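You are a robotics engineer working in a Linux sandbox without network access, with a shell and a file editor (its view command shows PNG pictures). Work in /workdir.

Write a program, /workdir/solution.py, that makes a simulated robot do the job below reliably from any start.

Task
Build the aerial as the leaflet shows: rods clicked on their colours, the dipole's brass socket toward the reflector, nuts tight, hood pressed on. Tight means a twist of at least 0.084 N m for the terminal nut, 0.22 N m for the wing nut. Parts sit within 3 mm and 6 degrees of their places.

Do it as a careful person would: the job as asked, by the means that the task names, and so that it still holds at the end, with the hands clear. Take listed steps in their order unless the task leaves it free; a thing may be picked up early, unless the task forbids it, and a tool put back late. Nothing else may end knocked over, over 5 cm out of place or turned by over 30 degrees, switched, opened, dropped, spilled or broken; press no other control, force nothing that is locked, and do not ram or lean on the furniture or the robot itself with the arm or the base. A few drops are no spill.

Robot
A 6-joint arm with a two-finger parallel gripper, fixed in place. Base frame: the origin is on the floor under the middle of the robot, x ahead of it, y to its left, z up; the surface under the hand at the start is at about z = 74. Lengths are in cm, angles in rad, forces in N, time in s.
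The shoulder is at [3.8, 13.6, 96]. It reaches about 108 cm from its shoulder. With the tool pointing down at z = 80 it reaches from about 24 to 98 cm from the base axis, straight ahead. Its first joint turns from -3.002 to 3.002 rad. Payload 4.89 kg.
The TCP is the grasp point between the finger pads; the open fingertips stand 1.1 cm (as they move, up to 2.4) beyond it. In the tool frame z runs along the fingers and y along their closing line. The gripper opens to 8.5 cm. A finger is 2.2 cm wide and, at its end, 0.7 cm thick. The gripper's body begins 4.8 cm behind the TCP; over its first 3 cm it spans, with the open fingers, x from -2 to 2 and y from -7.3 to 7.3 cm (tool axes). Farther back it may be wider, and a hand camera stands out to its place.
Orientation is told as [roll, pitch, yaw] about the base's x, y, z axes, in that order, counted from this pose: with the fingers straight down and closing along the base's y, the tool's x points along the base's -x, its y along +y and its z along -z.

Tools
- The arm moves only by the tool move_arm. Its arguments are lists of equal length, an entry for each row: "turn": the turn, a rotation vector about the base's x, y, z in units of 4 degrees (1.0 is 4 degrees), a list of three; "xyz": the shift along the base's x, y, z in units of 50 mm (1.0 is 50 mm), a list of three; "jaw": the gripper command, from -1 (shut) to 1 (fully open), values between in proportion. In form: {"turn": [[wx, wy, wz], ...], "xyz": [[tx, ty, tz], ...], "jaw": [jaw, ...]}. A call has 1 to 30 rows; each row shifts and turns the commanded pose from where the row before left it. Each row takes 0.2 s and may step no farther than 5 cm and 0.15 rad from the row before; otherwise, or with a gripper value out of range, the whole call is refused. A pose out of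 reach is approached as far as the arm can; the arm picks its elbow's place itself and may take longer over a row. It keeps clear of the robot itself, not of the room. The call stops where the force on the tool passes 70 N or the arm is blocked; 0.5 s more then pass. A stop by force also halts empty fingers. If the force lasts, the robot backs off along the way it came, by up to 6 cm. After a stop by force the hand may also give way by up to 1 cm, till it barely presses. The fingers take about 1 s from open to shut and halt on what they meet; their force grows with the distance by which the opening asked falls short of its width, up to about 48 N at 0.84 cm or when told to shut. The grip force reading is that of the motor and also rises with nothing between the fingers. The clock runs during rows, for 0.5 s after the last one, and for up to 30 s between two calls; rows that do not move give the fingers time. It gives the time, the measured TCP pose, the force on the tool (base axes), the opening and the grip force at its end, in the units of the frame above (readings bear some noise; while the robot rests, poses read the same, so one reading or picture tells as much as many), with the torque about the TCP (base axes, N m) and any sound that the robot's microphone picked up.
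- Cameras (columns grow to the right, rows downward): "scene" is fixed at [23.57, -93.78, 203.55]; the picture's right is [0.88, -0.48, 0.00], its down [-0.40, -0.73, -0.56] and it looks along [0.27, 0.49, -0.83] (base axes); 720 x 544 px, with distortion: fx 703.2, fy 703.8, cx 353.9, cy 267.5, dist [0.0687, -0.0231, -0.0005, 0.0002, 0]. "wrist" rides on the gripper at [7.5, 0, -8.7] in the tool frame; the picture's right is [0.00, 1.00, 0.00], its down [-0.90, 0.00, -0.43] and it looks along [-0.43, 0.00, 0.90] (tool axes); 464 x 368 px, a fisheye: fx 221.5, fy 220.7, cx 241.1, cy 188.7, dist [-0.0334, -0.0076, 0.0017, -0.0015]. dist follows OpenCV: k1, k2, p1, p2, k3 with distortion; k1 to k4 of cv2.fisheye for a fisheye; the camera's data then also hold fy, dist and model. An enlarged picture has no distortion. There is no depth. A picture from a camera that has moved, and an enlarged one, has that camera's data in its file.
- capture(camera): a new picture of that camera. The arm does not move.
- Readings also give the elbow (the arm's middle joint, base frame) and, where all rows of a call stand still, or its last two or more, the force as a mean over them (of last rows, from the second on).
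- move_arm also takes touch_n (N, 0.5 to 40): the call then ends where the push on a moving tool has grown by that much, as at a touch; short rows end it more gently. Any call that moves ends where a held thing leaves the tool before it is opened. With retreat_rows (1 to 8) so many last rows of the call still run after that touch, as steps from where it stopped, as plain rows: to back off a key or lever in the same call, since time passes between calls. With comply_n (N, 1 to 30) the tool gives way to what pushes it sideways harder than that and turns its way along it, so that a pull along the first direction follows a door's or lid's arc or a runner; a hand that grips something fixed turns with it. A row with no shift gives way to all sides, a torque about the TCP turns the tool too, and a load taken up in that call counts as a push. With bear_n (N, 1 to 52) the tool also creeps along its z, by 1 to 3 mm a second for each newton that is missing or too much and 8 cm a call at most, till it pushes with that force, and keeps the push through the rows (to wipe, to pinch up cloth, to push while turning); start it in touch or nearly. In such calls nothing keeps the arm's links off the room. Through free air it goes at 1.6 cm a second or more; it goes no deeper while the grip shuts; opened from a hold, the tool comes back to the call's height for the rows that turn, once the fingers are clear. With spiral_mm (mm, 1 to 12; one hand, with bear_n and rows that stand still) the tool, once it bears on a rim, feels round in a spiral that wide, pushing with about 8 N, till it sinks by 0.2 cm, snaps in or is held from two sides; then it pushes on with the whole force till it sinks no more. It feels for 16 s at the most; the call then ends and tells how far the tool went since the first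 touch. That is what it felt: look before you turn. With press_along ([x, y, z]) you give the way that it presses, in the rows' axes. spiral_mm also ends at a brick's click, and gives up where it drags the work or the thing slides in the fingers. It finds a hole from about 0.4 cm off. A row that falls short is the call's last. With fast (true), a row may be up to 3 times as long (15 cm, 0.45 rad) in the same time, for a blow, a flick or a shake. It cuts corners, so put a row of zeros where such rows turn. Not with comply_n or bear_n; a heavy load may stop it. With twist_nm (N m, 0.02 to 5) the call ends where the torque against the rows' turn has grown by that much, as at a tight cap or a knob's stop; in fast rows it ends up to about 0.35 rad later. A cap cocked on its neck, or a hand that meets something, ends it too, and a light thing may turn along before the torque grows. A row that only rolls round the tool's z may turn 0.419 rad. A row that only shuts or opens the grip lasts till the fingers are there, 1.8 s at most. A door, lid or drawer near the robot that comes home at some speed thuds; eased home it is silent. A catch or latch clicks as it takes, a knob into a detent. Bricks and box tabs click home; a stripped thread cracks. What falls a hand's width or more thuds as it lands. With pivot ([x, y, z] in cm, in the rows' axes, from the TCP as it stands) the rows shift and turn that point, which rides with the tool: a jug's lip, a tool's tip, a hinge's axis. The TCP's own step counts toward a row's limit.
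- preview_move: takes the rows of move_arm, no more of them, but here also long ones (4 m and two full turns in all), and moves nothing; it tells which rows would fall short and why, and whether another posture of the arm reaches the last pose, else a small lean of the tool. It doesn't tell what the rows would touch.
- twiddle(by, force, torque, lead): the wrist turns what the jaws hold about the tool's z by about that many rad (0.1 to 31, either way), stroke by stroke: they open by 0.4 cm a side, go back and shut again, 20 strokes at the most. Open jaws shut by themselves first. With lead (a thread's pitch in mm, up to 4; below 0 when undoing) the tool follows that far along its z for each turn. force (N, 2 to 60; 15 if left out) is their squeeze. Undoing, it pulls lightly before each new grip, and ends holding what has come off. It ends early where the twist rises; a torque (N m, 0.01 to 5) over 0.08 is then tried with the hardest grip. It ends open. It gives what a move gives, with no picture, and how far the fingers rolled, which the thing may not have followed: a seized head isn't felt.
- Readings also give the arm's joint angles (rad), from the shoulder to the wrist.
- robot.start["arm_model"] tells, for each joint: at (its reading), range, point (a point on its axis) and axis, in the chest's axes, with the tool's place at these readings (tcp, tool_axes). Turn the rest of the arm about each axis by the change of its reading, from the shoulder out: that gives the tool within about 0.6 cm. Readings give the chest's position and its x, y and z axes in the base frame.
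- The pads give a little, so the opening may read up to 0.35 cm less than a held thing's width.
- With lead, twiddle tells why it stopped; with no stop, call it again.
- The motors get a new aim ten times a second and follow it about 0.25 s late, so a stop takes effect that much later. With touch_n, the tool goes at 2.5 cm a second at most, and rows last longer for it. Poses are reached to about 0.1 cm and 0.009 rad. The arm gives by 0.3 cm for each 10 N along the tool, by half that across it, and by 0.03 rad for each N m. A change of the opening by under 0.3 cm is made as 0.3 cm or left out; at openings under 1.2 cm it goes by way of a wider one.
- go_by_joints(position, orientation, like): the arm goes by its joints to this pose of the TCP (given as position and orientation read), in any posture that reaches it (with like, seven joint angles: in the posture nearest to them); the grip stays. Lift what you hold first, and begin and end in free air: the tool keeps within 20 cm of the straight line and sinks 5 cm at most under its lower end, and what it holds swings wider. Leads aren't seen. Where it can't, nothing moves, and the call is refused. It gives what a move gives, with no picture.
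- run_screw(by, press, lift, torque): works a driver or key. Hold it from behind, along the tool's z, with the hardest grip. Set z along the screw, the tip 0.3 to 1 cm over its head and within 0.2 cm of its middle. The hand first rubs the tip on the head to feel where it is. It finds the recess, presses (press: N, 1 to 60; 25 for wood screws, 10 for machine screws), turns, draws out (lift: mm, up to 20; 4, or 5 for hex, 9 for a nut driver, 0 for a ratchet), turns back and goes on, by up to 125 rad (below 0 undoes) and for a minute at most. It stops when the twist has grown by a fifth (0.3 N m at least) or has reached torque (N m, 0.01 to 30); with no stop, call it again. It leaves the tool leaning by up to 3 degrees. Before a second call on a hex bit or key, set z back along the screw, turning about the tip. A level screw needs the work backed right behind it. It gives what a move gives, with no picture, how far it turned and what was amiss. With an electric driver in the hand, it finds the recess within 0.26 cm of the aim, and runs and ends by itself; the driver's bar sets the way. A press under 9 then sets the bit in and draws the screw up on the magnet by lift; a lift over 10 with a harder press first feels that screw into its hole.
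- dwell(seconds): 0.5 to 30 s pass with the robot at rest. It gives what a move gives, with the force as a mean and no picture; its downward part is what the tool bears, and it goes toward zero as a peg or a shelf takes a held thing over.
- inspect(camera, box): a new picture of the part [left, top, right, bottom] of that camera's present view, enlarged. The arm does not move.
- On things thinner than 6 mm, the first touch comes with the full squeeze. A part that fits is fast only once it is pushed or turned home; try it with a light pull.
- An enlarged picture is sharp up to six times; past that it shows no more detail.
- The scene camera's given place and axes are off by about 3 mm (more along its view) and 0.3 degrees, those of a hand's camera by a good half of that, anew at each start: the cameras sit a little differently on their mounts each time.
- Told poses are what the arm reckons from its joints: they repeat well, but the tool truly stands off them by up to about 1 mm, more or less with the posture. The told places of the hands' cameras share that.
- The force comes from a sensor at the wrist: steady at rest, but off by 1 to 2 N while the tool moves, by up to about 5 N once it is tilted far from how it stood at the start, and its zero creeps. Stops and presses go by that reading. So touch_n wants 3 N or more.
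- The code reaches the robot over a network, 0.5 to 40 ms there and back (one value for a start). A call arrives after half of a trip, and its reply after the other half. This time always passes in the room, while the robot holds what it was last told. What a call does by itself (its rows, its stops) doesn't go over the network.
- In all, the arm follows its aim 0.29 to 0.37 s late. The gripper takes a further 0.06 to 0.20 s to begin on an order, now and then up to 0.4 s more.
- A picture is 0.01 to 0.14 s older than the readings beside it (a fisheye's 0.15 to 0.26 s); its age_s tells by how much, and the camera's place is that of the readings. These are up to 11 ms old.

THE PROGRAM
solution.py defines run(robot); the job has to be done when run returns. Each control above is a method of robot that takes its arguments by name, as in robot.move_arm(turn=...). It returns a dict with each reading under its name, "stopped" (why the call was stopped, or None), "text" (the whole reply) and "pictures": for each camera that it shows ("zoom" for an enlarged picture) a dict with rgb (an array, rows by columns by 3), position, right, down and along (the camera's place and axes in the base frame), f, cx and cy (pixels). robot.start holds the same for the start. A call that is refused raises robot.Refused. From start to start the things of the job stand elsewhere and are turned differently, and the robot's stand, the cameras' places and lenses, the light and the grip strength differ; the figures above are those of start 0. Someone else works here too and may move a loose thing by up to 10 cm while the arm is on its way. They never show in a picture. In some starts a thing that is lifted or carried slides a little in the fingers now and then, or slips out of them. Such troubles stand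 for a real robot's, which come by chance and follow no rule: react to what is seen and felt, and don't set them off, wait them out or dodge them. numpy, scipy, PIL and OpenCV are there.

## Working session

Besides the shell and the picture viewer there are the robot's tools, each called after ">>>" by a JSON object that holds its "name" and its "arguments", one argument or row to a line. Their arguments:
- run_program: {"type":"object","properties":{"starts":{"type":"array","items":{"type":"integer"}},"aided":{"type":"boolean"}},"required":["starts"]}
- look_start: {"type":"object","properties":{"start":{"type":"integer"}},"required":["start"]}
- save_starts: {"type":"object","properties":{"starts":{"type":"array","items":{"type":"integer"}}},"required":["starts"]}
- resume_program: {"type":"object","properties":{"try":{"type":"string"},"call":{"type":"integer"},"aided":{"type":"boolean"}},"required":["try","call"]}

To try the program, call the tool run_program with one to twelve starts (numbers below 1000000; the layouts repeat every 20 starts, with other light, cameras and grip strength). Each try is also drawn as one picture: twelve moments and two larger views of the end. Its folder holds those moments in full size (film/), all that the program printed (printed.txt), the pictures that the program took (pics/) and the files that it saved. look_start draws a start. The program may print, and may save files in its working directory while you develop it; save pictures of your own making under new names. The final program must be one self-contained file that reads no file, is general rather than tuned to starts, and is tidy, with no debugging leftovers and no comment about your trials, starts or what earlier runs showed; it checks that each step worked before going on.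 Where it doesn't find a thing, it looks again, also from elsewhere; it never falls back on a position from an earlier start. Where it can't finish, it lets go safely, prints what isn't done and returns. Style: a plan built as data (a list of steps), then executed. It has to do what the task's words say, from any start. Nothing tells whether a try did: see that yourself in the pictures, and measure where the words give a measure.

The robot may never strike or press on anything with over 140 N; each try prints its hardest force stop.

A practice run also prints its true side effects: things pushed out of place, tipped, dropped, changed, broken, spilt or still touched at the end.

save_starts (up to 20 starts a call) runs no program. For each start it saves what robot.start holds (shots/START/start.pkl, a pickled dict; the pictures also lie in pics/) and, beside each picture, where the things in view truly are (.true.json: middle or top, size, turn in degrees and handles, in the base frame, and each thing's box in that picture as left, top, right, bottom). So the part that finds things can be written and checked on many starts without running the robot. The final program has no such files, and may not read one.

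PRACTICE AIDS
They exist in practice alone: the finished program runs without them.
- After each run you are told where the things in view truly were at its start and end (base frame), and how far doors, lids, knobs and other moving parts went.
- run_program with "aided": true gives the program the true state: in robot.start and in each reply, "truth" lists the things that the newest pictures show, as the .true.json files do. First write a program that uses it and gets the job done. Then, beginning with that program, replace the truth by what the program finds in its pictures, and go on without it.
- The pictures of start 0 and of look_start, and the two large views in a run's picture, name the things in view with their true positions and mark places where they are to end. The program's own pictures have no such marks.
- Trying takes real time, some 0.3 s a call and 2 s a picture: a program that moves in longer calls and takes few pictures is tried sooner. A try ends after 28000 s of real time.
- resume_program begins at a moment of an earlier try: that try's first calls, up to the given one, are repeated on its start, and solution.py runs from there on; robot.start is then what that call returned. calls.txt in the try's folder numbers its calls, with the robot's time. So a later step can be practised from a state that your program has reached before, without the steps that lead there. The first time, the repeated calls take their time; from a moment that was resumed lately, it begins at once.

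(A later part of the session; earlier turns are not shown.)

```bash
cd /workdir; ls; ls src dev; cat dev/final.sh; cat dev/mk.sh; cat dev/step2.py; ls runs | tail -12
```

```text
__pycache__
dev
pics
runs
shots
solution.py
src
start0
tmp
dev:
at.py
base0.py
collect.py
drop.py
e1.py
ed.py
exp0.py
fetch.py
final.sh
full.py
harness.py
hide.py
l.sh
last.sh
lib.py
meas.py
mk.sh
mont.py
offs.py
picks.py
r1.py
s1.py
s2.py
s3.py
s4.py
s5.py
s6.py
s_drag.py
s_prev.py
s_wing.py
s_wing2.py
step.py
step2.py
t1.py
t10.py
t11.py
t12.py
t13.py
t14.py
t15.py
t16.py
t17.py
t18.py
t19.py
t2.py
t20.py
t21.py
t22.py
t23.py
t24.py
t25.py
t26.py
t27.py
t28.py
t29.py
t3.py
t30.py
t31.py
t32.py
t33.py
t34.py
t35.py
t36.py
t37.py
t38.py
t39.py
t4.py
t40.py
t41.py
t42.py
t43.py
t44.py
t45.py
t46.py
t47.py
t48.py
t49.py
t5.py
t50.py
t51.py
t52.py
t53.py
t54.py
t55.py
t56.py
t57.py
t58.py
t59.py
t6.py
t60.py
t61.py
t62.py
t63.py
t64.py
t65.py
t66.py
t67.py
t68.py
t69.py
t7.py
t70.py
t71.py
t72.py
t73.py
t74.py
t8.py
t9.py
top.py
two.sh
z.py

src:
10_geometry.py
20_shapes.py
30_arm.py
40_motion.py
50_pictures.py
55_fitting.py
60_eyes.py
65_planning.py
70_handling.py
80_building.py
90_plan.py
#!/bin/bash
# builds the clean solution.py, with two blank lines between the sections
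cd /workdir; python3 - <<'P'
import glob
open('solution.py','w').write('\n\n\n'.join(open(f).read().strip('\n') for f in sorted(glob.glob('src/*.py')))+'\n')
P
python3 -m py_compile solution.py; wc -l solution.py; awk '{ if (length($0)>m) m=length($0) } END { print "longest line", m }' solution.py; md5sum solution.py
#!/bin/bash
# mk.sh script.py [state file]: builds a development solution.py; prints the call to resume from
cd /workdir; cat src/*.py dev/harness.py $1 > solution.py
if [ -n "$2" ]; then echo "STATE='$(cat $2)'" >> solution.py; python3 -c "
import pickle,zlib,base64;print('resume at call',pickle.loads(zlib.decompress(base64.b64decode(open('$2').read())))['n'])"; else echo "STATE=None" >> solution.py; fi
python3 -m py_compile solution.py
trace(Hands,'rake',lambda s,t:(say('RAKE',t.name,f2(at(inv(s.arm.room.things['jig'].pose),t.middle()),1)),lambda r:say('  raked to',f2(at(inv(s.arm.room.things['jig'].pose),t.middle()),1)))[1])
trace(Hands,'snatch',lambda s,t:say('SNATCH',t.name)); trace(Hands,'drag',lambda s,t:say('DRAG',t.name))
trace(Hands,'put_aside',lambda s,t,*a:log('put_aside',t.name,f2(at(inv(s.arm.room.things['jig'].pose),t.middle()),1)))
# the pending step in full
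def script(B):
    action,name=PLAN_OF_WORK[B.step]; global ATTEMPTS; ATTEMPTS=5
    say('RESULT',attempt(ROBOT,B,action,name),name)
067_start1020
067_start1021
067_start1022
067_start1023
068_start1000
068_start1001
068_start1002
068_start1003
069_start1000
069_start1002
069_start1004
069_start1005
```

```bash
cd /workdir; tail -c 300 solution.py | head -c 100; echo; ls runs/069_start1005; sed -n 660,670p runs/069_start1005/calls.txt | cut -c1-200
```

```text
rJw/Kx80891Obpk9IwLen4b/f19IQwyWqy2X8aveORGfmjf3iwYddGcYR+2ugIXvjD+Og4z0b/fFOB6Rf37J/UzH1lPjM5LPBy2d
calls.txt
events.pkl
film
film.png
log.txt
pics
printed.txt
solution.py
state_00.txt
state_01.txt
state_02.txt
state_03.txt
state_04.txt
state_05.txt
state_06.txt
state_07.txt
state_08.txt
660 1082.2 s move_arm
661 1084.3 s move_arm
662 1085.4 s move_arm
663 1086.5 s move_arm
664 1087.6 s move_arm
665 1088.8 s move_arm
666 1090.1 s move_arm
667 1094.6 s move_arm
668 1094.6 s inspect
669 1094.7 s inspect
670 1096.5 s move_arm
```

>>> {"name": "resume_program", "arguments": {
  "try": "069_start1005",
  "call": 666
}}

```text
start 1005: the program ran to its end; ended at 1361 s after 154 calls; force stops 0; side effects: none; picture: runs/070_start1005/film.png
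truly, at the start (base frame, cm): reflector bar middle [69.0, 24.5, 75.6], turned -67.0 degrees; balun board middle [59.0, 6.6, 74.6], turned 42.0 degrees; wing nut middle [72.7, 0.1, 74.7], turned -92.0 degrees; folded dipole middle [81.5, -12.7, 76.3], turned 96.0 degrees; terminal nut middle [61.0, -9.5, 74.6], turned 165.0 degrees; terminal nut middle [55.6, -2.6, 74.6], turned -134.0 degrees; weather hood middle [77.2, -32.5, 75.4], turned 118.0 degrees; director rod middle [59.9, 35.7, 75.0], turned -113.0 degrees; director rod middle [53.3, 51.1, 75.0], turned -21.0 degrees; director rod middle [86.4, 19.8, 75.0], turned 173.0 degrees; director rod middle [78.9, 53.8, 75.0], turned -62.0 degrees; director rod middle [68.6, 67.8, 75.0], turned 88.0 degrees; long batten middle [60.7, 49.1, 75.2], turned -89.0 degrees
truly, at the end (base frame, cm): reflector bar middle [71.3, 37.8, 79.8], turned -90.0 degrees; balun board middle [71.4, 30.0, 82.7], turned 89.0 degrees; wing nut middle [71.3, 37.8, 81.7], turned -69.0 degrees; folded dipole middle [71.3, 30.5, 81.0], turned -91.0 degrees; terminal nut middle [73.4, 29.9, 83.1], turned -44.0 degrees; terminal nut middle [69.2, 30.0, 83.1], turned 33.0 degrees; weather hood middle [77.2, -32.5, 75.4], turned 118.0 degrees; director rod middle [58.0, -0.9, 75.5], turned 15.0 degrees; director rod middle [55.5, 23.5, 75.0], turned -162.0 degrees; director rod middle [86.4, 19.8, 75.0], turned 173.0 degrees; director rod middle [78.9, 53.8, 75.0], turned -62.0 degrees; director rod middle [68.6, 67.8, 75.0], turned 88.0 degrees; long batten middle [60.7, 49.1, 75.2], turned -89.0 degrees; leaflet middle [103.3, 24.1, 87.3], turned -87.0 degrees; short batten middle [74.8, -11.0, 75.2], turned -87.0 degrees
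 675 RAKE second nut [0.9 1.9 1.5]
 702   raked to [8.1 5.7 1.3]
 820 RESULT True second nut
```

```bash
cd /workdir; cut -c1-180 runs/070_start1005/log.txt | head -120
```

```text
 675 study second nut True [73.3 29.1 75.5] tilt 0 lift 0.64 
 675 put_aside second nut [0.9 1.9 1.5]
 675 RAKE second nut [0.9 1.9 1.5]
 684 study red rod True [58.1 -0.8 75.5] tilt 0 lift 0.00 
 684 pick red rod w0.60 lean 4/4 hold [5.64 -0.00 3.26] out [-0.0 -0.0 3.0] to [58.1 -0.8 75.2] tilt 0
 690   gripped 0.81
 692   in_hand red rod near [-0.06 -0.13 -0.00][-0.0 -0.1 0.0] 0.49 far [-0.07 -0.14 -0.04][0.0 -0.5 0.0] 0.55 
 694     move_arm {'touch_n': 4} 23 p [60.58 24.25 80.45] F [1.3 0.6 1.0] M [0.00 0.28 -0.08] op 0.81  
 695     move_arm {'touch_n': 4} 28 p [64.48 17.02 80.43] F [0.2 1.1 0.1] M [-0.09 0.11 -0.01] op 0.81  
 700     move_arm {'touch_n': 3} 20 p [59.51 -6.60 78.21] F [0.2 -0.1 0.6] M [0.03 0.10 0.03] op 0.81 stopped in row 16: touch 
 702   raked to [8.1 5.7 1.3]
 711 study second nut True [77.7 23.1 74.6] tilt 89 lift -0.00 
 711 put_aside second nut [7.0 6.3 0.6]
 711 pick second nut w1.70 lean 0/0 hold [0.26 0.00 1.99] out [0.0 0.0 3.0] to [58.5 -34.6 74.6] tilt 89
 717   gripped 1.67
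 719   in_hand second nut near [-0.12 -0.00 -0.00][-0.0 -0.0 0.0] 0.60 far [-0.10 -0.00 -0.05][-0.0 -0.1 0.0] 0.56 
 721     move_arm {'touch_n': 3} 8 p [57.95 -33.92 76.59] F [1.3 0.4 1.4] M [-0.08 0.20 0.01] op 1.67 stopped in row 8: touch 
 733 study second nut True [57.8 -34.0 74.6] tilt 89 lift -0.00 
 733 put_aside second nut [64.1 -13.4 0.7]
 733 pick second nut w1.32 lean 49/40 hold [0.29 0.00 2.48] out [0.0 -0.0 3.0] to [57.9 -34.0 74.0] tilt 0
 739   gripped 1.19
 741   in_hand second nut near [-0.11 0.01 -0.00][0.0 0.0 0.0] 0.57 far [-0.01 0.02 -0.05][0.0 4.7 0.0] 0.69 
 743     move_arm {'touch_n': 3} 8 p [59.55 -33.54 76.59] F [-0.4 -0.4 0.5] M [-0.01 0.20 0.00] op 1.19  
 754 study second nut True [57.8 -34.0 74.9] tilt 0 lift 0.00 
 754 pick second nut w1.32 lean 0/0 hold [0.00 0.00 2.39] out [-0.0 0.0 3.0] to [73.5 30.1 82.2] tilt 0
 760   gripped 1.19
 762   in_hand second nut near [-0.12 0.03 -0.00][-0.0 0.0 0.0] 0.69 far [-0.06 0.03 -0.10][-0.0 -0.1 0.0] 0.77 
 764     move_arm {'touch_n': 5} 7 p [73.44 29.98 85.99] F [1.0 -0.1 0.8] M [-0.01 0.10 0.00] op 1.19 stopped in row 6: touch 
 765   brought second nut [0.02 -0.00 0.52]
 767     move_arm {'bear_n': 4} 16 p [73.43 29.98 85.96] F [-0.9 -0.6 3.7] M [0.04 0.00 0.02] op 1.19  
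 776   stroke second nut [0.00 -0.01 -0.09] [0.1 -0.1 1.5] 0 [0.00 0.00 0.00]
 781   stroke second nut [0.01 -0.04 0.05] [0.4 -0.5 1.8] 0 [0.00 0.00 0.00]
 786   stroke second nut [0.03 -0.03 0.02] [0.2 -0.2 0.4] 0 [0.00 0.00 0.00]
 791   stroke second nut [0.00 -0.01 -0.04] [-0.2 0.2 1.0] 0 [0.00 0.00 0.00]
 796   stroke second nut [0.01 -0.02 -0.03] [0.8 0.7 0.9] 0 [0.00 0.00 0.00]
 801   stroke second nut [0.00 -0.01 -0.04] [0.2 1.2 0.7] 0 [0.00 0.00 0.00]
 806   stroke second nut [0.01 -0.02 -0.04] [0.3 0.6 1.0] 0 [0.00 0.00 0.00]
 811   stroke second nut [-0.01 -0.01 -0.04] [0.7 -0.3 0.9] 0 [0.00 0.00 0.00]
 815     move_arm {'twist_nm': 0.077} 12 p [73.45 29.96 85.90] F [-0.4 1.4 0.6] M [-0.19 0.09 -0.09] op 1.19 stopped in row 8: the torque grew by the amount asked 
 819   stroke second nut [0.02 -0.02 -0.06] [0.2 0.2 0.3] 3 [0.00 0.00 0.00 0.17 0.17 0.23]
 820 RESULT True second nut
```

View /workdir/runs/070_start1005/film.png

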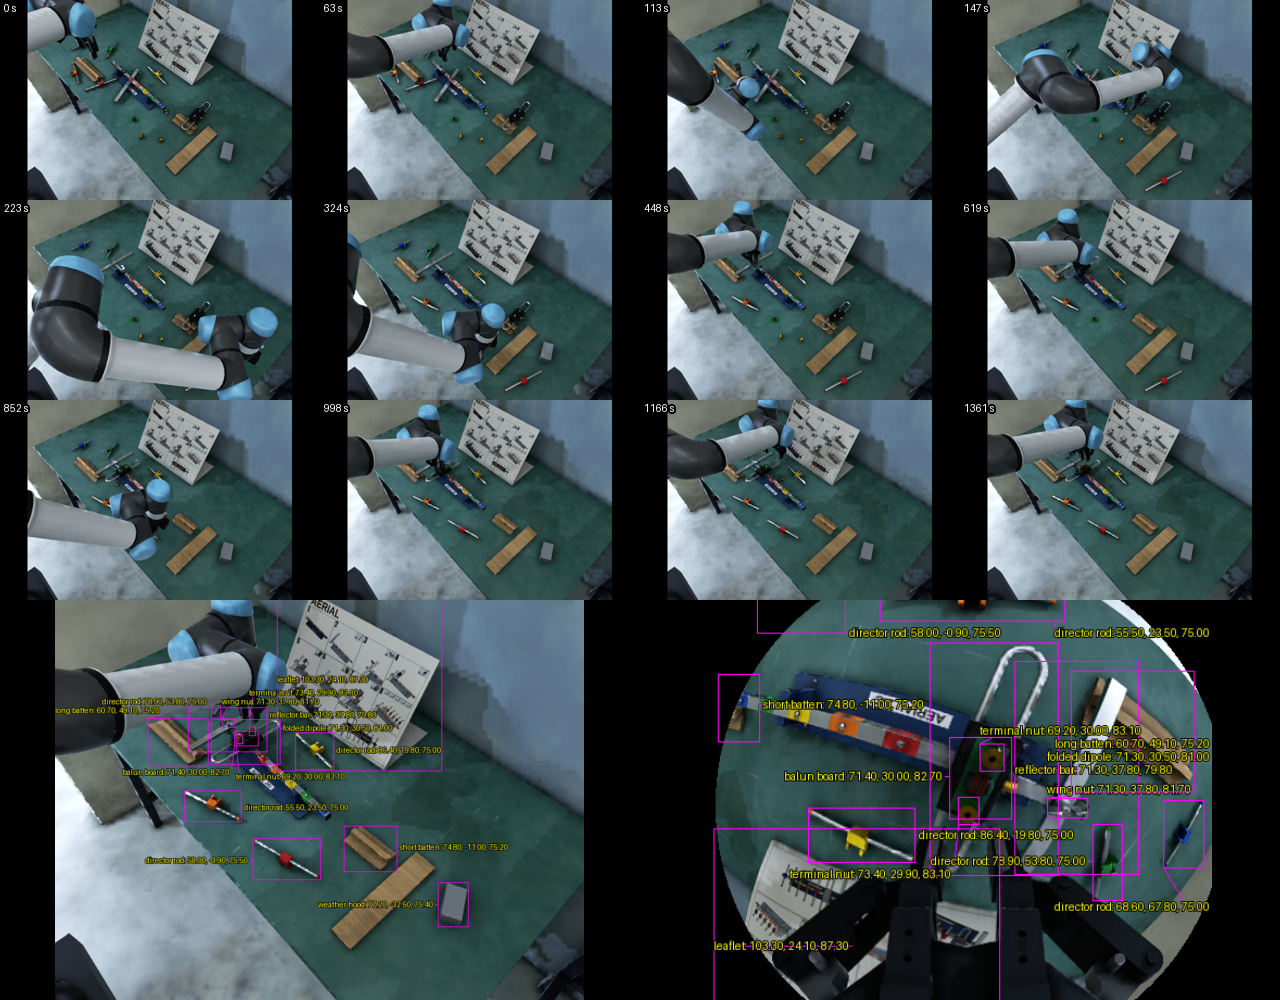

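```bash
cd /workdir; rm -rf tmp/src_ctx13; cp -r src tmp/src_ctx13; dev/final.sh; diff tmp/clean_v1.py solution.py
```

```text
2289 solution.py
longest line 138
72579056cea1f8cf50307eb6ca08207a  solution.py
9c9
< from collections import namedtuple
---
> from collections import deque, namedtuple
699c699,700
<         ends = shifted(T, np.array([length * unit(Z + d) for length in (0, 5, 11) for d in (0 * Z, *0.6 * ring(1, 9, 6))]))
---
>         slopes = [0 * Z, *0.6 * ring(1, 9, 6), *2.5 * ring(1, 9, 12)]
>         ends = shifted(T, np.array([0 * Z] + [length * unit(Z + d) for length in (5, 11) for d in slopes]))
1198a1200,1204
> 
> # For each view round the jig: the place on the boom that it looks at, and how far along the boom and aside the camera stands.
> SITE_VIEWS = [(-4, -18, 7), (-4, 0, 16), (1, 18, 7), (10, 0, 16), (25, 0, 16),
>               (25, 0, -16), (10, 0, -16), (1, 18, -7), (-4, 0, -16), (-4, -18, -7)]
> 
1281c1287
<         """Close views of the jig from either side, which show what lies on it or under the boom."""
---
>         """Close views of the jig from all round, which show what lies on it or under the aerial."""
1284,1287c1290,1294
<         for x, side in ((-5, 1), (10, 1), (25, 1), (25, -1), (10, -1), (-5, -1)):
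<             target, eye = carry(self.room.things["jig"].pose, [(x, 0, 2), (x, 16 * side, 28)])
<             tools, costs = self.stances(target, AHEAD, np.radians([0, 60, -60, 120, -120]), range(-30, 50, 10), (31,), (0, 25, -25))
<             costs += np.linalg.norm(at(tools[:, 0], self.mount[:3, 3]) - eye, axis=1) / 5
---
>         for x, along, aside in SITE_VIEWS:
>             target, eye = carry(self.room.things["jig"].pose, [(x, 0, 2), (x + along, aside, 28)])
>             yaws, banks = np.radians([0, 60, -60, 120, -120]), (0, 20, -20, 35, -35)
>             tools, costs = self.stances(target, AHEAD, yaws, range(-30, 50, 10), (31,), banks)
>             costs += np.linalg.norm(at(tools[:, 0], self.mount[:3, 3]) - eye, axis=1) / 3
1382,1384c1389,1391
<                 hidden = [np.any([t.shape.hides(carry(inv(t.pose), marks), at(inv(t.pose), eye)) for t in near], 0)
<                           for eye in at(tools[i], self.mount[:3, 3])]
<                 best, chosen = min((best, chosen), (costs[i] + 1.5 * np.mean(hidden), i), key=lambda pair: pair[0])
---
>                 hidden = np.mean([np.any([t.shape.hides(carry(inv(t.pose), marks), at(inv(t.pose), eye)) for t in near], 0)
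>                                   for eye in at(tools[i], self.mount[:3, 3])])
>                 best, chosen = min((best, chosen), (costs[i] + 1.5 * hidden + 3 * hidden ** 2, i), key=lambda pair: pair[0])
1493a1501
> SWEEPS = 6000
1722c1730,1731
<             if gaps[1:].min() >= np.clip(gaps[0] - 0.3, 0.02, 0.25):
---
>             least, aloft = np.clip(gaps[0] - 0.3, 0.02, 0.25), shifted(way[-1], np.arange(4, 11)[:, None] * Z)
>             if gaps[1:].min() >= least and self.room.hand_gap(aloft, opening, skip).min() >= least:
1784,1786c1793
<         if limit < np.inf:
<             return self.to_bench(thing)
<         return self.anyhow(thing) if thing.kind.endswith("nut") else None
---
>         return self.to_bench(thing) if limit < np.inf else None
1850a1858,1892
>     def by_the_end(self, rod):
>         """A move that takes a rod as near to one of its ends as may be; None if there is none."""
>         tools, grips = self.reachable(rod)
>         costs = grips.cost + 3 * lean_cost(tools) - 0.5 * np.abs(at(grips.tool, 1.5 * Z)[:, 1])
>         return self.complete(rod, tools, grips._replace(cost=costs), lambda *held: rod.pose)
> 
>     def sweep(self, thing, rod, move):
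>         """Three poses of a rod taken by a move, in which its far end slips behind a thing and sweeps it into the open; or None."""
>         room, shape, skip, load, width = self.room, rod.shape, (thing, rod), Load(rod, move.hold), move.width
>         along = load.hold[:3, 1] * np.sign(load.hold[:3, 1] @ load.hold[:3, 3])
>         across = unit(np.cross(Z, along))
>         tip = pose(at(load.hold, 1.2 * Z) + shape.high[1] * along, np.c_[across, along, np.cross(across, along)])
>         outline = carry(thing.pose, thing.shape.outline)
>         foot = np.r_[thing.middle()[:2], outline[:, 2].min()]
>         ranges = np.array([both(np.pi), (0, 0.3), both(0.5), (3, 12), (0.3, 2.5), (0.55, 1.2)])
>         yaw, pitch, roll, length, overlap, height = self.dice.uniform(*ranges.T, (SWEEPS, 6)).T[..., None]
>         axes = rot(yaw * Z) @ rot(-pitch * X)
>         ways = axes[..., 0] * self.dice.choice(both(1), (SWEEPS, 1))
>         behind = foot + ways * ((ways @ (outline - foot).T).min(-1, keepdims=True) - 0.7)
>         tools = pose(behind + overlap * axes[..., 1] + height * Z, axes @ rot(roll * Y)) @ inv(tip)
>         above = foot + length * ways + BOOM_TOP * Z
>         free = np.min([t.distance(above, 6) for t in room.others(*skip)] + [room.inland(above) - 8], 0)
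> 
>         def roomy(path):
>             return (room.clearance(carry(path @ load.hold, shape.outline), 0.0, skip).min() > 0.15
>                     and np.minimum(room.hand_gap(path, width, skip), room.arm_gap(path)).min() > 0.4)
> 
>         for i in self.shortlist(np.where(free > 1, (height - 0.8 * overlap + 0.1 * length)[:, 0] - free, np.inf), SWEEPS):
>             gaps = room.clearance(outline + np.linspace(0, length[i], 13)[:, None] * ways[i], 0.0, skip, bench=False)
>             stops = shifted(tools[i], [length[i] * ways[i], 0 * Z, -9 * axes[i, :, 1]])
>             if (gaps.min() > min(gaps[0], 0) - 0.1 and roomy(stops) and roomy(self.along(stops[0], stops[1:], 8))
>                     and room.route(move.way_out[-1], shifted(stops[-1], Z), width, load) is not None):
>                 return stops[::-1] @ load.hold
>         return None
> 
1874a1917
>         self.resorts = deque([self.rake, self.snatch, self.drag])
1894c1937,1939
<         arm.move(*move.way_out, step=1.5)
---
>         for T in move.way_out:
>             if not arm.move(T, step=1.5):
>                 arm.move(T, step=0.5, touch_n=10)
1938a1984,2011
>     def rake(self, thing):
>         """Sweeps a small thing into the open with a loose rod; tells whether there was a way to."""
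>         arm, rods = self.arm, [t for t in self.arm.room.others(thing) if t.kind.endswith("rod") and not t.built]
>         for rod in rods if thing.shape.radius < 5 else []:
>             self.eyes.locate(rod)
>             move = self.planner.by_the_end(rod) if thing.pose is not None else None
>             stops = move and self.planner.sweep(thing, rod, move)
>             if stops is not None:
>                 self.pick(rod, move)
>                 self.hover(stops[0], 0.0)
>                 outside, behind, beyond = self.tool_for(stops)
>                 if arm.move(behind, step=0.4, touch_n=4):
>                     arm.move(beyond, step=0.3, touch_n=4)
>                     thing.pose = shifted(thing.pose, (arm.aim - behind)[:3, 3])
>                     arm.move(behind, step=1.2)
>                 arm.move(outside, step=1.2)
>                 self.free()
>                 return True
>         return False
> 
>     def snatch(self, thing):
>         """Gets a nut out in a rough grip; tells whether there was a way to."""
>         move = self.planner.anyhow(thing) if thing.kind.endswith("nut") else None
>         if move is not None:
>             self.pick(thing, move)
>             self.free()
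>         return move is not None
> 
1940c2013
<         """Draws a thing out of a spot where the fingers can't get round it."""
---
>         """Draws a thing into the open under the shut fingers; tells whether there was a way to."""
1942,1951c2015,2032
<         if way is None:
<             raise Setback("there is no way to grip the %s" % thing.name)
<         step = (way[1] - way[0])[:3, 3]
<         arm.set_jaws(0)
<         arm.travel(shifted(way[0], 1.5 * Z))
<         arm.move(shifted(way[0], -0.4 * Z), step=0.15, touch_n=4, loaded=True)
<         arm.move(arm.aim, rest=3, bear_n=7)
<         arm.move(shifted(arm.aim, step), step=0.3, bear_n=7)
<         arm.move(shifted(arm.aim, 3 * Z), step=1.2)
<         thing.pose = shifted(thing.pose, step)
---
>         if way is not None:
>             step = (way[1] - way[0])[:3, 3]
>             arm.set_jaws(0)
>             arm.travel(shifted(way[0], 1.5 * Z))
>             arm.move(shifted(way[0], -0.4 * Z), step=0.15, touch_n=4, loaded=True)
>             arm.move(arm.aim, rest=3, bear_n=7)
>             arm.move(shifted(arm.aim, step), step=0.3, bear_n=7)
>             arm.move(shifted(arm.aim, 3 * Z), step=1.2)
>             thing.pose = shifted(thing.pose, step)
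>         return way is not None
> 
>     def dislodge(self, thing):
>         """Gets a thing out of a spot where no proper grip reaches it. A resort that fails comes last from then on."""
>         for _ in range(len(self.resorts)):
>             self.resorts.rotate(-1)
>             if thing.pose is None or self.resorts[-1](thing):
>                 return self.resorts.rotate(1)
>         raise Setback("there is no way to grip the %s" % thing.name)
1954c2035
<         """Moves a thing to a bare spot; if it is hemmed in, a loose part that is in its way instead, or else drags it out."""
---
>         """Moves a thing to a bare spot; if it is hemmed in, a loose part that is in its way instead, or else dislodges it."""
1958c2039
<             return self.free() if move.rough else self.put_down(move.target)
---
>             return self.put_down(move.target)
1961c2042
<             return self.drag(thing)
---
>             return self.dislodge(thing)
2096a2178
>         arm.spread()
2185c2267
< ATTEMPTS = 8
---
> ATTEMPTS = 12
```

>>> {"name": "run_program", "arguments": {
  "starts": [1024,1025,1026,1027,1028,1029],
  "aided": false
}}

```text
start 1024: the program ran to its end; ended at 1217 s after 841 calls; force stops 0; side effects: none; picture: runs/071_start1024/film.png
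truly, at the start (base frame, cm): reflector bar middle [39.8, -60.2, 75.0], turned 167.0 degrees; balun board middle [65.0, -31.0, 74.6], turned -80.0 degrees; wing nut middle [40.5, -24.6, 74.7], turned 86.0 degrees; folded dipole middle [56.1, -60.1, 76.1], turned 78.0 degrees; terminal nut middle [63.7, -14.7, 74.6], turned -151.0 degrees; terminal nut middle [73.3, -39.0, 74.6], turned 24.0 degrees; weather hood middle [63.0, -22.2, 75.8], turned 123.0 degrees; director rod middle [43.5, 18.4, 75.0], turned -138.0 degrees; director rod middle [53.9, 42.4, 75.0], turned 125.0 degrees; director rod middle [43.9, -13.8, 75.0], turned 175.0 degrees; director rod middle [65.7, 14.5, 75.0], turned 171.0 degrees; director rod middle [37.2, 2.8, 75.0], turned -33.0 degrees
truly, at the end (base frame, cm): reflector bar middle [56.3, 7.7, 79.8], turned -90.0 degrees; wing nut middle [56.3, 7.8, 81.7], turned 67.0 degrees; folded dipole middle [56.3, 0.5, 81.0], turned -90.0 degrees; weather hood middle [56.3, 0.0, 83.1], turned 90.0 degrees; director rod middle [56.3, -6.5, 80.3], turned 90.0 degrees; director rod middle [56.3, -12.0, 80.3], turned -90.0 degrees; director rod middle [56.3, -17.5, 80.3], turned -89.0 degrees; director rod middle [56.3, -23.0, 80.3], turned 90.0 degrees; director rod middle [56.3, -28.5, 80.3], turned 90.0 degrees; short batten middle [52.8, -40.0, 75.2], turned -90.0 degrees; narrow board middle [53.3, -51.8, 74.4], turned -90.0 degrees; leaflet middle [85.9, 2.2, 87.3], turned -83.0 degrees
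The aerial is built.

start 1025: the program ran to its end; ended at 1347 s after 886 calls; force stops 0; side effects: none; picture: runs/071_start1025/film.png
truly, at the start (base frame, cm): reflector bar middle [69.0, 24.5, 75.6], turned -67.0 degrees; balun board middle [59.0, 6.6, 74.6], turned 42.0 degrees; wing nut middle [72.7, 0.1, 74.7], turned -92.0 degrees; folded dipole middle [81.5, -12.7, 76.3], turned 96.0 degrees; terminal nut middle [61.0, -9.5, 74.6], turned 165.0 degrees; terminal nut middle [55.6, -2.6, 74.6], turned -134.0 degrees; weather hood middle [77.2, -32.5, 75.4], turned 118.0 degrees; director rod middle [59.9, 35.7, 75.0], turned -113.0 degrees; director rod middle [53.3, 51.2, 75.0], turned -21.0 degrees; director rod middle [86.4, 19.8, 75.0], turned 173.0 degrees; director rod middle [78.8, 53.9, 75.0], turned -62.0 degrees; director rod middle [68.6, 67.8, 75.0], turned 88.0 degrees; narrow board middle [68.3, -21.8, 74.4], turned -90.0 degrees; short batten middle [74.8, -11.0, 75.2], turned -87.0 degrees
truly, at the end (base frame, cm): reflector bar middle [71.3, 37.8, 79.8], turned -90.0 degrees; wing nut middle [71.3, 37.8, 81.7], turned -72.0 degrees; folded dipole middle [71.3, 30.5, 81.0], turned -91.0 degrees; weather hood middle [71.3, 30.0, 83.1], turned 90.0 degrees; director rod middle [71.3, 23.5, 80.3], turned 90.0 degrees; director rod middle [71.3, 18.0, 80.3], turned 90.0 degrees; director rod middle [71.3, 12.5, 80.3], turned 90.0 degrees; director rod middle [71.3, 7.0, 80.3], turned 90.0 degrees; director rod middle [71.3, 1.5, 80.3], turned 90.0 degrees; short batten middle [74.8, -11.0, 75.2], turned -87.0 degrees; narrow board middle [68.3, -21.8, 74.4], turned -90.0 degrees; leaflet middle [103.3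, 24.1, 87.3], turned -87.0 degrees
screw_on, second nut: the second nut slipped out of the fingers
The aerial is built.

start 1026: the program ran to its end; ended at 1151 s after 777 calls; force stops 0; side effects: none; picture: runs/071_start1026/film.png
truly, at the start (base frame, cm): reflector bar middle [59.6, -38.6, 75.9], turned 71.0 degrees; balun board middle [46.4, -60.9, 74.6], turned -74.0 degrees; wing nut middle [48.0, -47.3, 74.7], turned 178.0 degrees; folded dipole middle [45.7, -19.2, 76.1], turned 152.0 degrees; terminal nut middle [70.0, -55.1, 75.4], turned -37.0 degrees; terminal nut middle [39.8, -40.5, 74.6], turned 95.0 degrees; weather hood middle [72.4, -64.8, 75.4], turned 9.0 degrees; director rod middle [49.0, 2.6, 75.0], turned -53.0 degrees; director rod middle [48.8, 37.1, 75.0], turned 60.0 degrees; director rod middle [67.4, 12.5, 75.0], turned 124.0 degrees; director rod middle [72.3, 2.5, 75.0], turned 125.0 degrees; director rod middle [58.0, 28.1, 76.7], turned -85.0 degrees
truly, at the end (base frame, cm): reflector bar middle [61.3, 7.8, 79.8], turned 90.0 degrees; wing nut middle [61.3, 7.8, 81.7], turned -100.0 degrees; folded dipole middle [61.3, 0.5, 81.0], turned -90.0 degrees; weather hood middle [61.3, 0.0, 83.1], turned 90.0 degrees; director rod middle [61.3, -6.5, 80.3], turned -90.0 degrees; director rod middle [61.3, -12.0, 80.3], turned 90.0 degrees; director rod middle [61.3, -17.5, 80.3], turned 90.0 degrees; director rod middle [61.3, -23.0, 80.3], turned -90.0 degrees; director rod middle [61.3, -28.5, 80.3], turned -90.0 degrees; short batten middle [62.1, -39.6, 75.2], turned -114.0 degrees; narrow board middle [61.5, -52.8, 74.4], turned -90.0 degrees; leaflet middle [91.7, -13.9, 87.3], turned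 -93.0 degrees
The aerial is built.

start 1027: the program ran to its end; ended at 1332 s after 918 calls; force stops 0; side effects: none; picture: runs/071_start1027/film.png
truly, at the start (base frame, cm): reflector bar middle [60.5, 21.7, 75.6], turned -172.0 degrees; balun board middle [77.8, -11.6, 75.2], turned -142.0 degrees; wing nut middle [94.1, -4.6, 74.7], turned -43.0 degrees; folded dipole middle [94.9, 14.7, 76.1], turned -173.0 degrees; terminal nut middle [92.1, -8.0, 74.6], turned -138.0 degrees; terminal nut middle [62.1, -3.4, 74.6], turned 158.0 degrees; weather hood middle [69.3, -7.0, 75.4], turned -102.0 degrees; director rod middle [46.1, 28.4, 75.0], turned -73.0 degrees; director rod middle [16.8, 62.6, 75.0], turned 161.0 degrees; director rod middle [54.9, 44.8, 75.0], turned -12.0 degrees; director rod middle [43.1, 61.9, 75.0], turned 126.0 degrees; director rod middle [37.3, 36.2, 75.0], turned -25.0 degrees; long batten middle [35.9, 54.3, 75.2], turned -45.0 degrees
truly, at the end (base frame, cm): reflector bar middle [45.0, 41.8, 79.8], turned -45.0 degrees; wing nut middle [44.9, 41.8, 81.7], turned -66.0 degrees; folded dipole middle [50.1, 36.6, 81.0], turned -45.0 degrees; weather hood middle [50.4, 36.3, 83.1], turned -45.0 degrees; director rod middle [55.0, 31.7, 80.3], turned -44.0 degrees; director rod middle [58.9, 27.8, 80.3], turned -45.0 degrees; director rod middle [62.8, 23.9, 80.3], turned 135.0 degrees; director rod middle [66.7, 20.0, 80.3], turned 135.0 degrees; director rod middle [70.6, 16.1, 80.3], turned 135.0 degrees; short batten middle [76.2, 5.5, 75.2], turned -45.0 degrees; narrow board middle [87.7, -1.6, 74.4], turned -44.0 degrees; leaflet middle [77.0, 50.5, 87.3], turned -46.0 degrees
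make_room, reflector: the red rod has moved
The aerial is built.

start 1028: the program ran to its end; ended at 1605 s after 1070 calls; force stops 0; side effects: none; picture: runs/071_start1028/film.png
truly, at the start (base frame, cm): reflector bar middle [69.6, -50.8, 75.0], turned 57.0 degrees; balun board middle [54.3, -62.5, 75.1], turned 130.0 degrees; wing nut middle [61.0, -62.0, 74.7], turned 50.0 degrees; folded dipole middle [45.1, -18.7, 76.1], turned 145.0 degrees; terminal nut middle [35.9, -43.4, 74.6], turned -121.0 degrees; terminal nut middle [37.5, -48.7, 74.6], turned 175.0 degrees; weather hood middle [37.2, -65.7, 75.4], turned -15.0 degrees; director rod middle [68.6, -4.2, 75.0], turned 21.0 degrees; director rod middle [50.3, 35.0, 75.0], turned 121.0 degrees; director rod middle [58.5, 20.9, 75.0], turned 48.0 degrees; director rod middle [47.0, 2.2, 75.0], turned 91.0 degrees; director rod middle [42.4, 21.7, 75.0], turned -131.0 degrees; short batten middle [52.8, -45.0, 75.2], turned -90.0 degrees; narrow board middle [56.3, -57.9, 74.4], turned -83.0 degrees
truly, at the end (base frame, cm): reflector bar middle [56.3, 2.7, 79.8], turned 90.0 degrees; wing nut middle [56.3, 2.8, 81.7], turned -124.0 degrees; folded dipole middle [56.3, -4.5, 81.0], turned -90.0 degrees; weather hood middle [56.3, -5.0, 83.1], turned 89.0 degrees; director rod middle [56.3, -11.5, 80.3], turned -90.0 degrees; director rod middle [56.3, -17.0, 80.3], turned -90.0 degrees; director rod middle [56.3, -22.5, 80.3], turned 90.0 degrees; director rod middle [56.3, -28.0, 80.3], turned -90.0 degrees; director rod middle [56.3, -33.5, 80.3], turned -89.0 degrees; short batten middle [52.8, -45.0, 75.2], turned -90.0 degrees; narrow board middle [56.4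, -57.8, 74.4], turned -83.0 degrees; leaflet middle [88.1, -11.3, 87.3], turned -90.0 degrees
screw_on, wing nut: the wing nut won't stand up
The aerial is built.

start 1029: the program ran to its end; ended at 1508 s after 986 calls; force stops 0; side effects: none; picture: runs/071_start1029/film.png
truly, at the start (base frame, cm): reflector bar middle [72.1, -20.4, 75.0], turned 118.0 degrees; balun board middle [75.0, -32.6, 74.6], turned 165.0 degrees; wing nut middle [54.9, -32.7, 74.7], turned -27.0 degrees; folded dipole middle [56.7, -45.4, 76.4], turned 120.0 degrees; terminal nut middle [81.7, -37.5, 74.6], turned 139.0 degrees; terminal nut middle [68.7, -58.3, 74.6], turned -47.0 degrees; weather hood middle [73.9, -60.2, 75.4], turned 180.0 degrees; director rod middle [63.5, 11.0, 75.0], turned -84.0 degrees; director rod middle [63.2, 37.1, 75.0], turned -55.0 degrees; director rod middle [77.2, 25.3, 75.0], turned -18.0 degrees; director rod middle [71.8, -2.3, 75.0], turned 65.0 degrees; director rod middle [61.8, 27.3, 75.0], turned 162.0 degrees; short batten middle [64.8, -40.9, 75.2], turned -93.0 degrees; narrow board middle [63.3, -51.9, 74.4], turned -90.0 degrees
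truly, at the end (base frame, cm): reflector bar middle [66.3, 7.9, 79.8], turned 90.0 degrees; wing nut middle [49.5, 27.7, 74.7], turned -31.0 degrees; folded dipole middle [66.3, 0.5, 81.0], turned -90.0 degrees; weather hood middle [66.3, 0.0, 83.1], turned -90.0 degrees; director rod middle [66.3, -6.5, 80.3], turned 90.0 degrees; director rod middle [66.3, -12.0, 80.3], turned 90.0 degrees; director rod middle [66.3, -17.5, 80.3], turned 90.0 degrees; director rod middle [66.3, -23.0, 80.3], turned -90.0 degrees; director rod middle [66.3, -28.5, 80.3], turned -90.0 degrees; short batten middle [64.8, -40.9, 75.2], turned -93.0 degrees; narrow board middle [63.3, -51.9, 74.4], turned -90.0 degrees; leaflet middle [97.2, -5.9, 87.3], turned -83.0 degrees
click_on, dipole: the dipole does not go onto its seat
The aerial is built.
```

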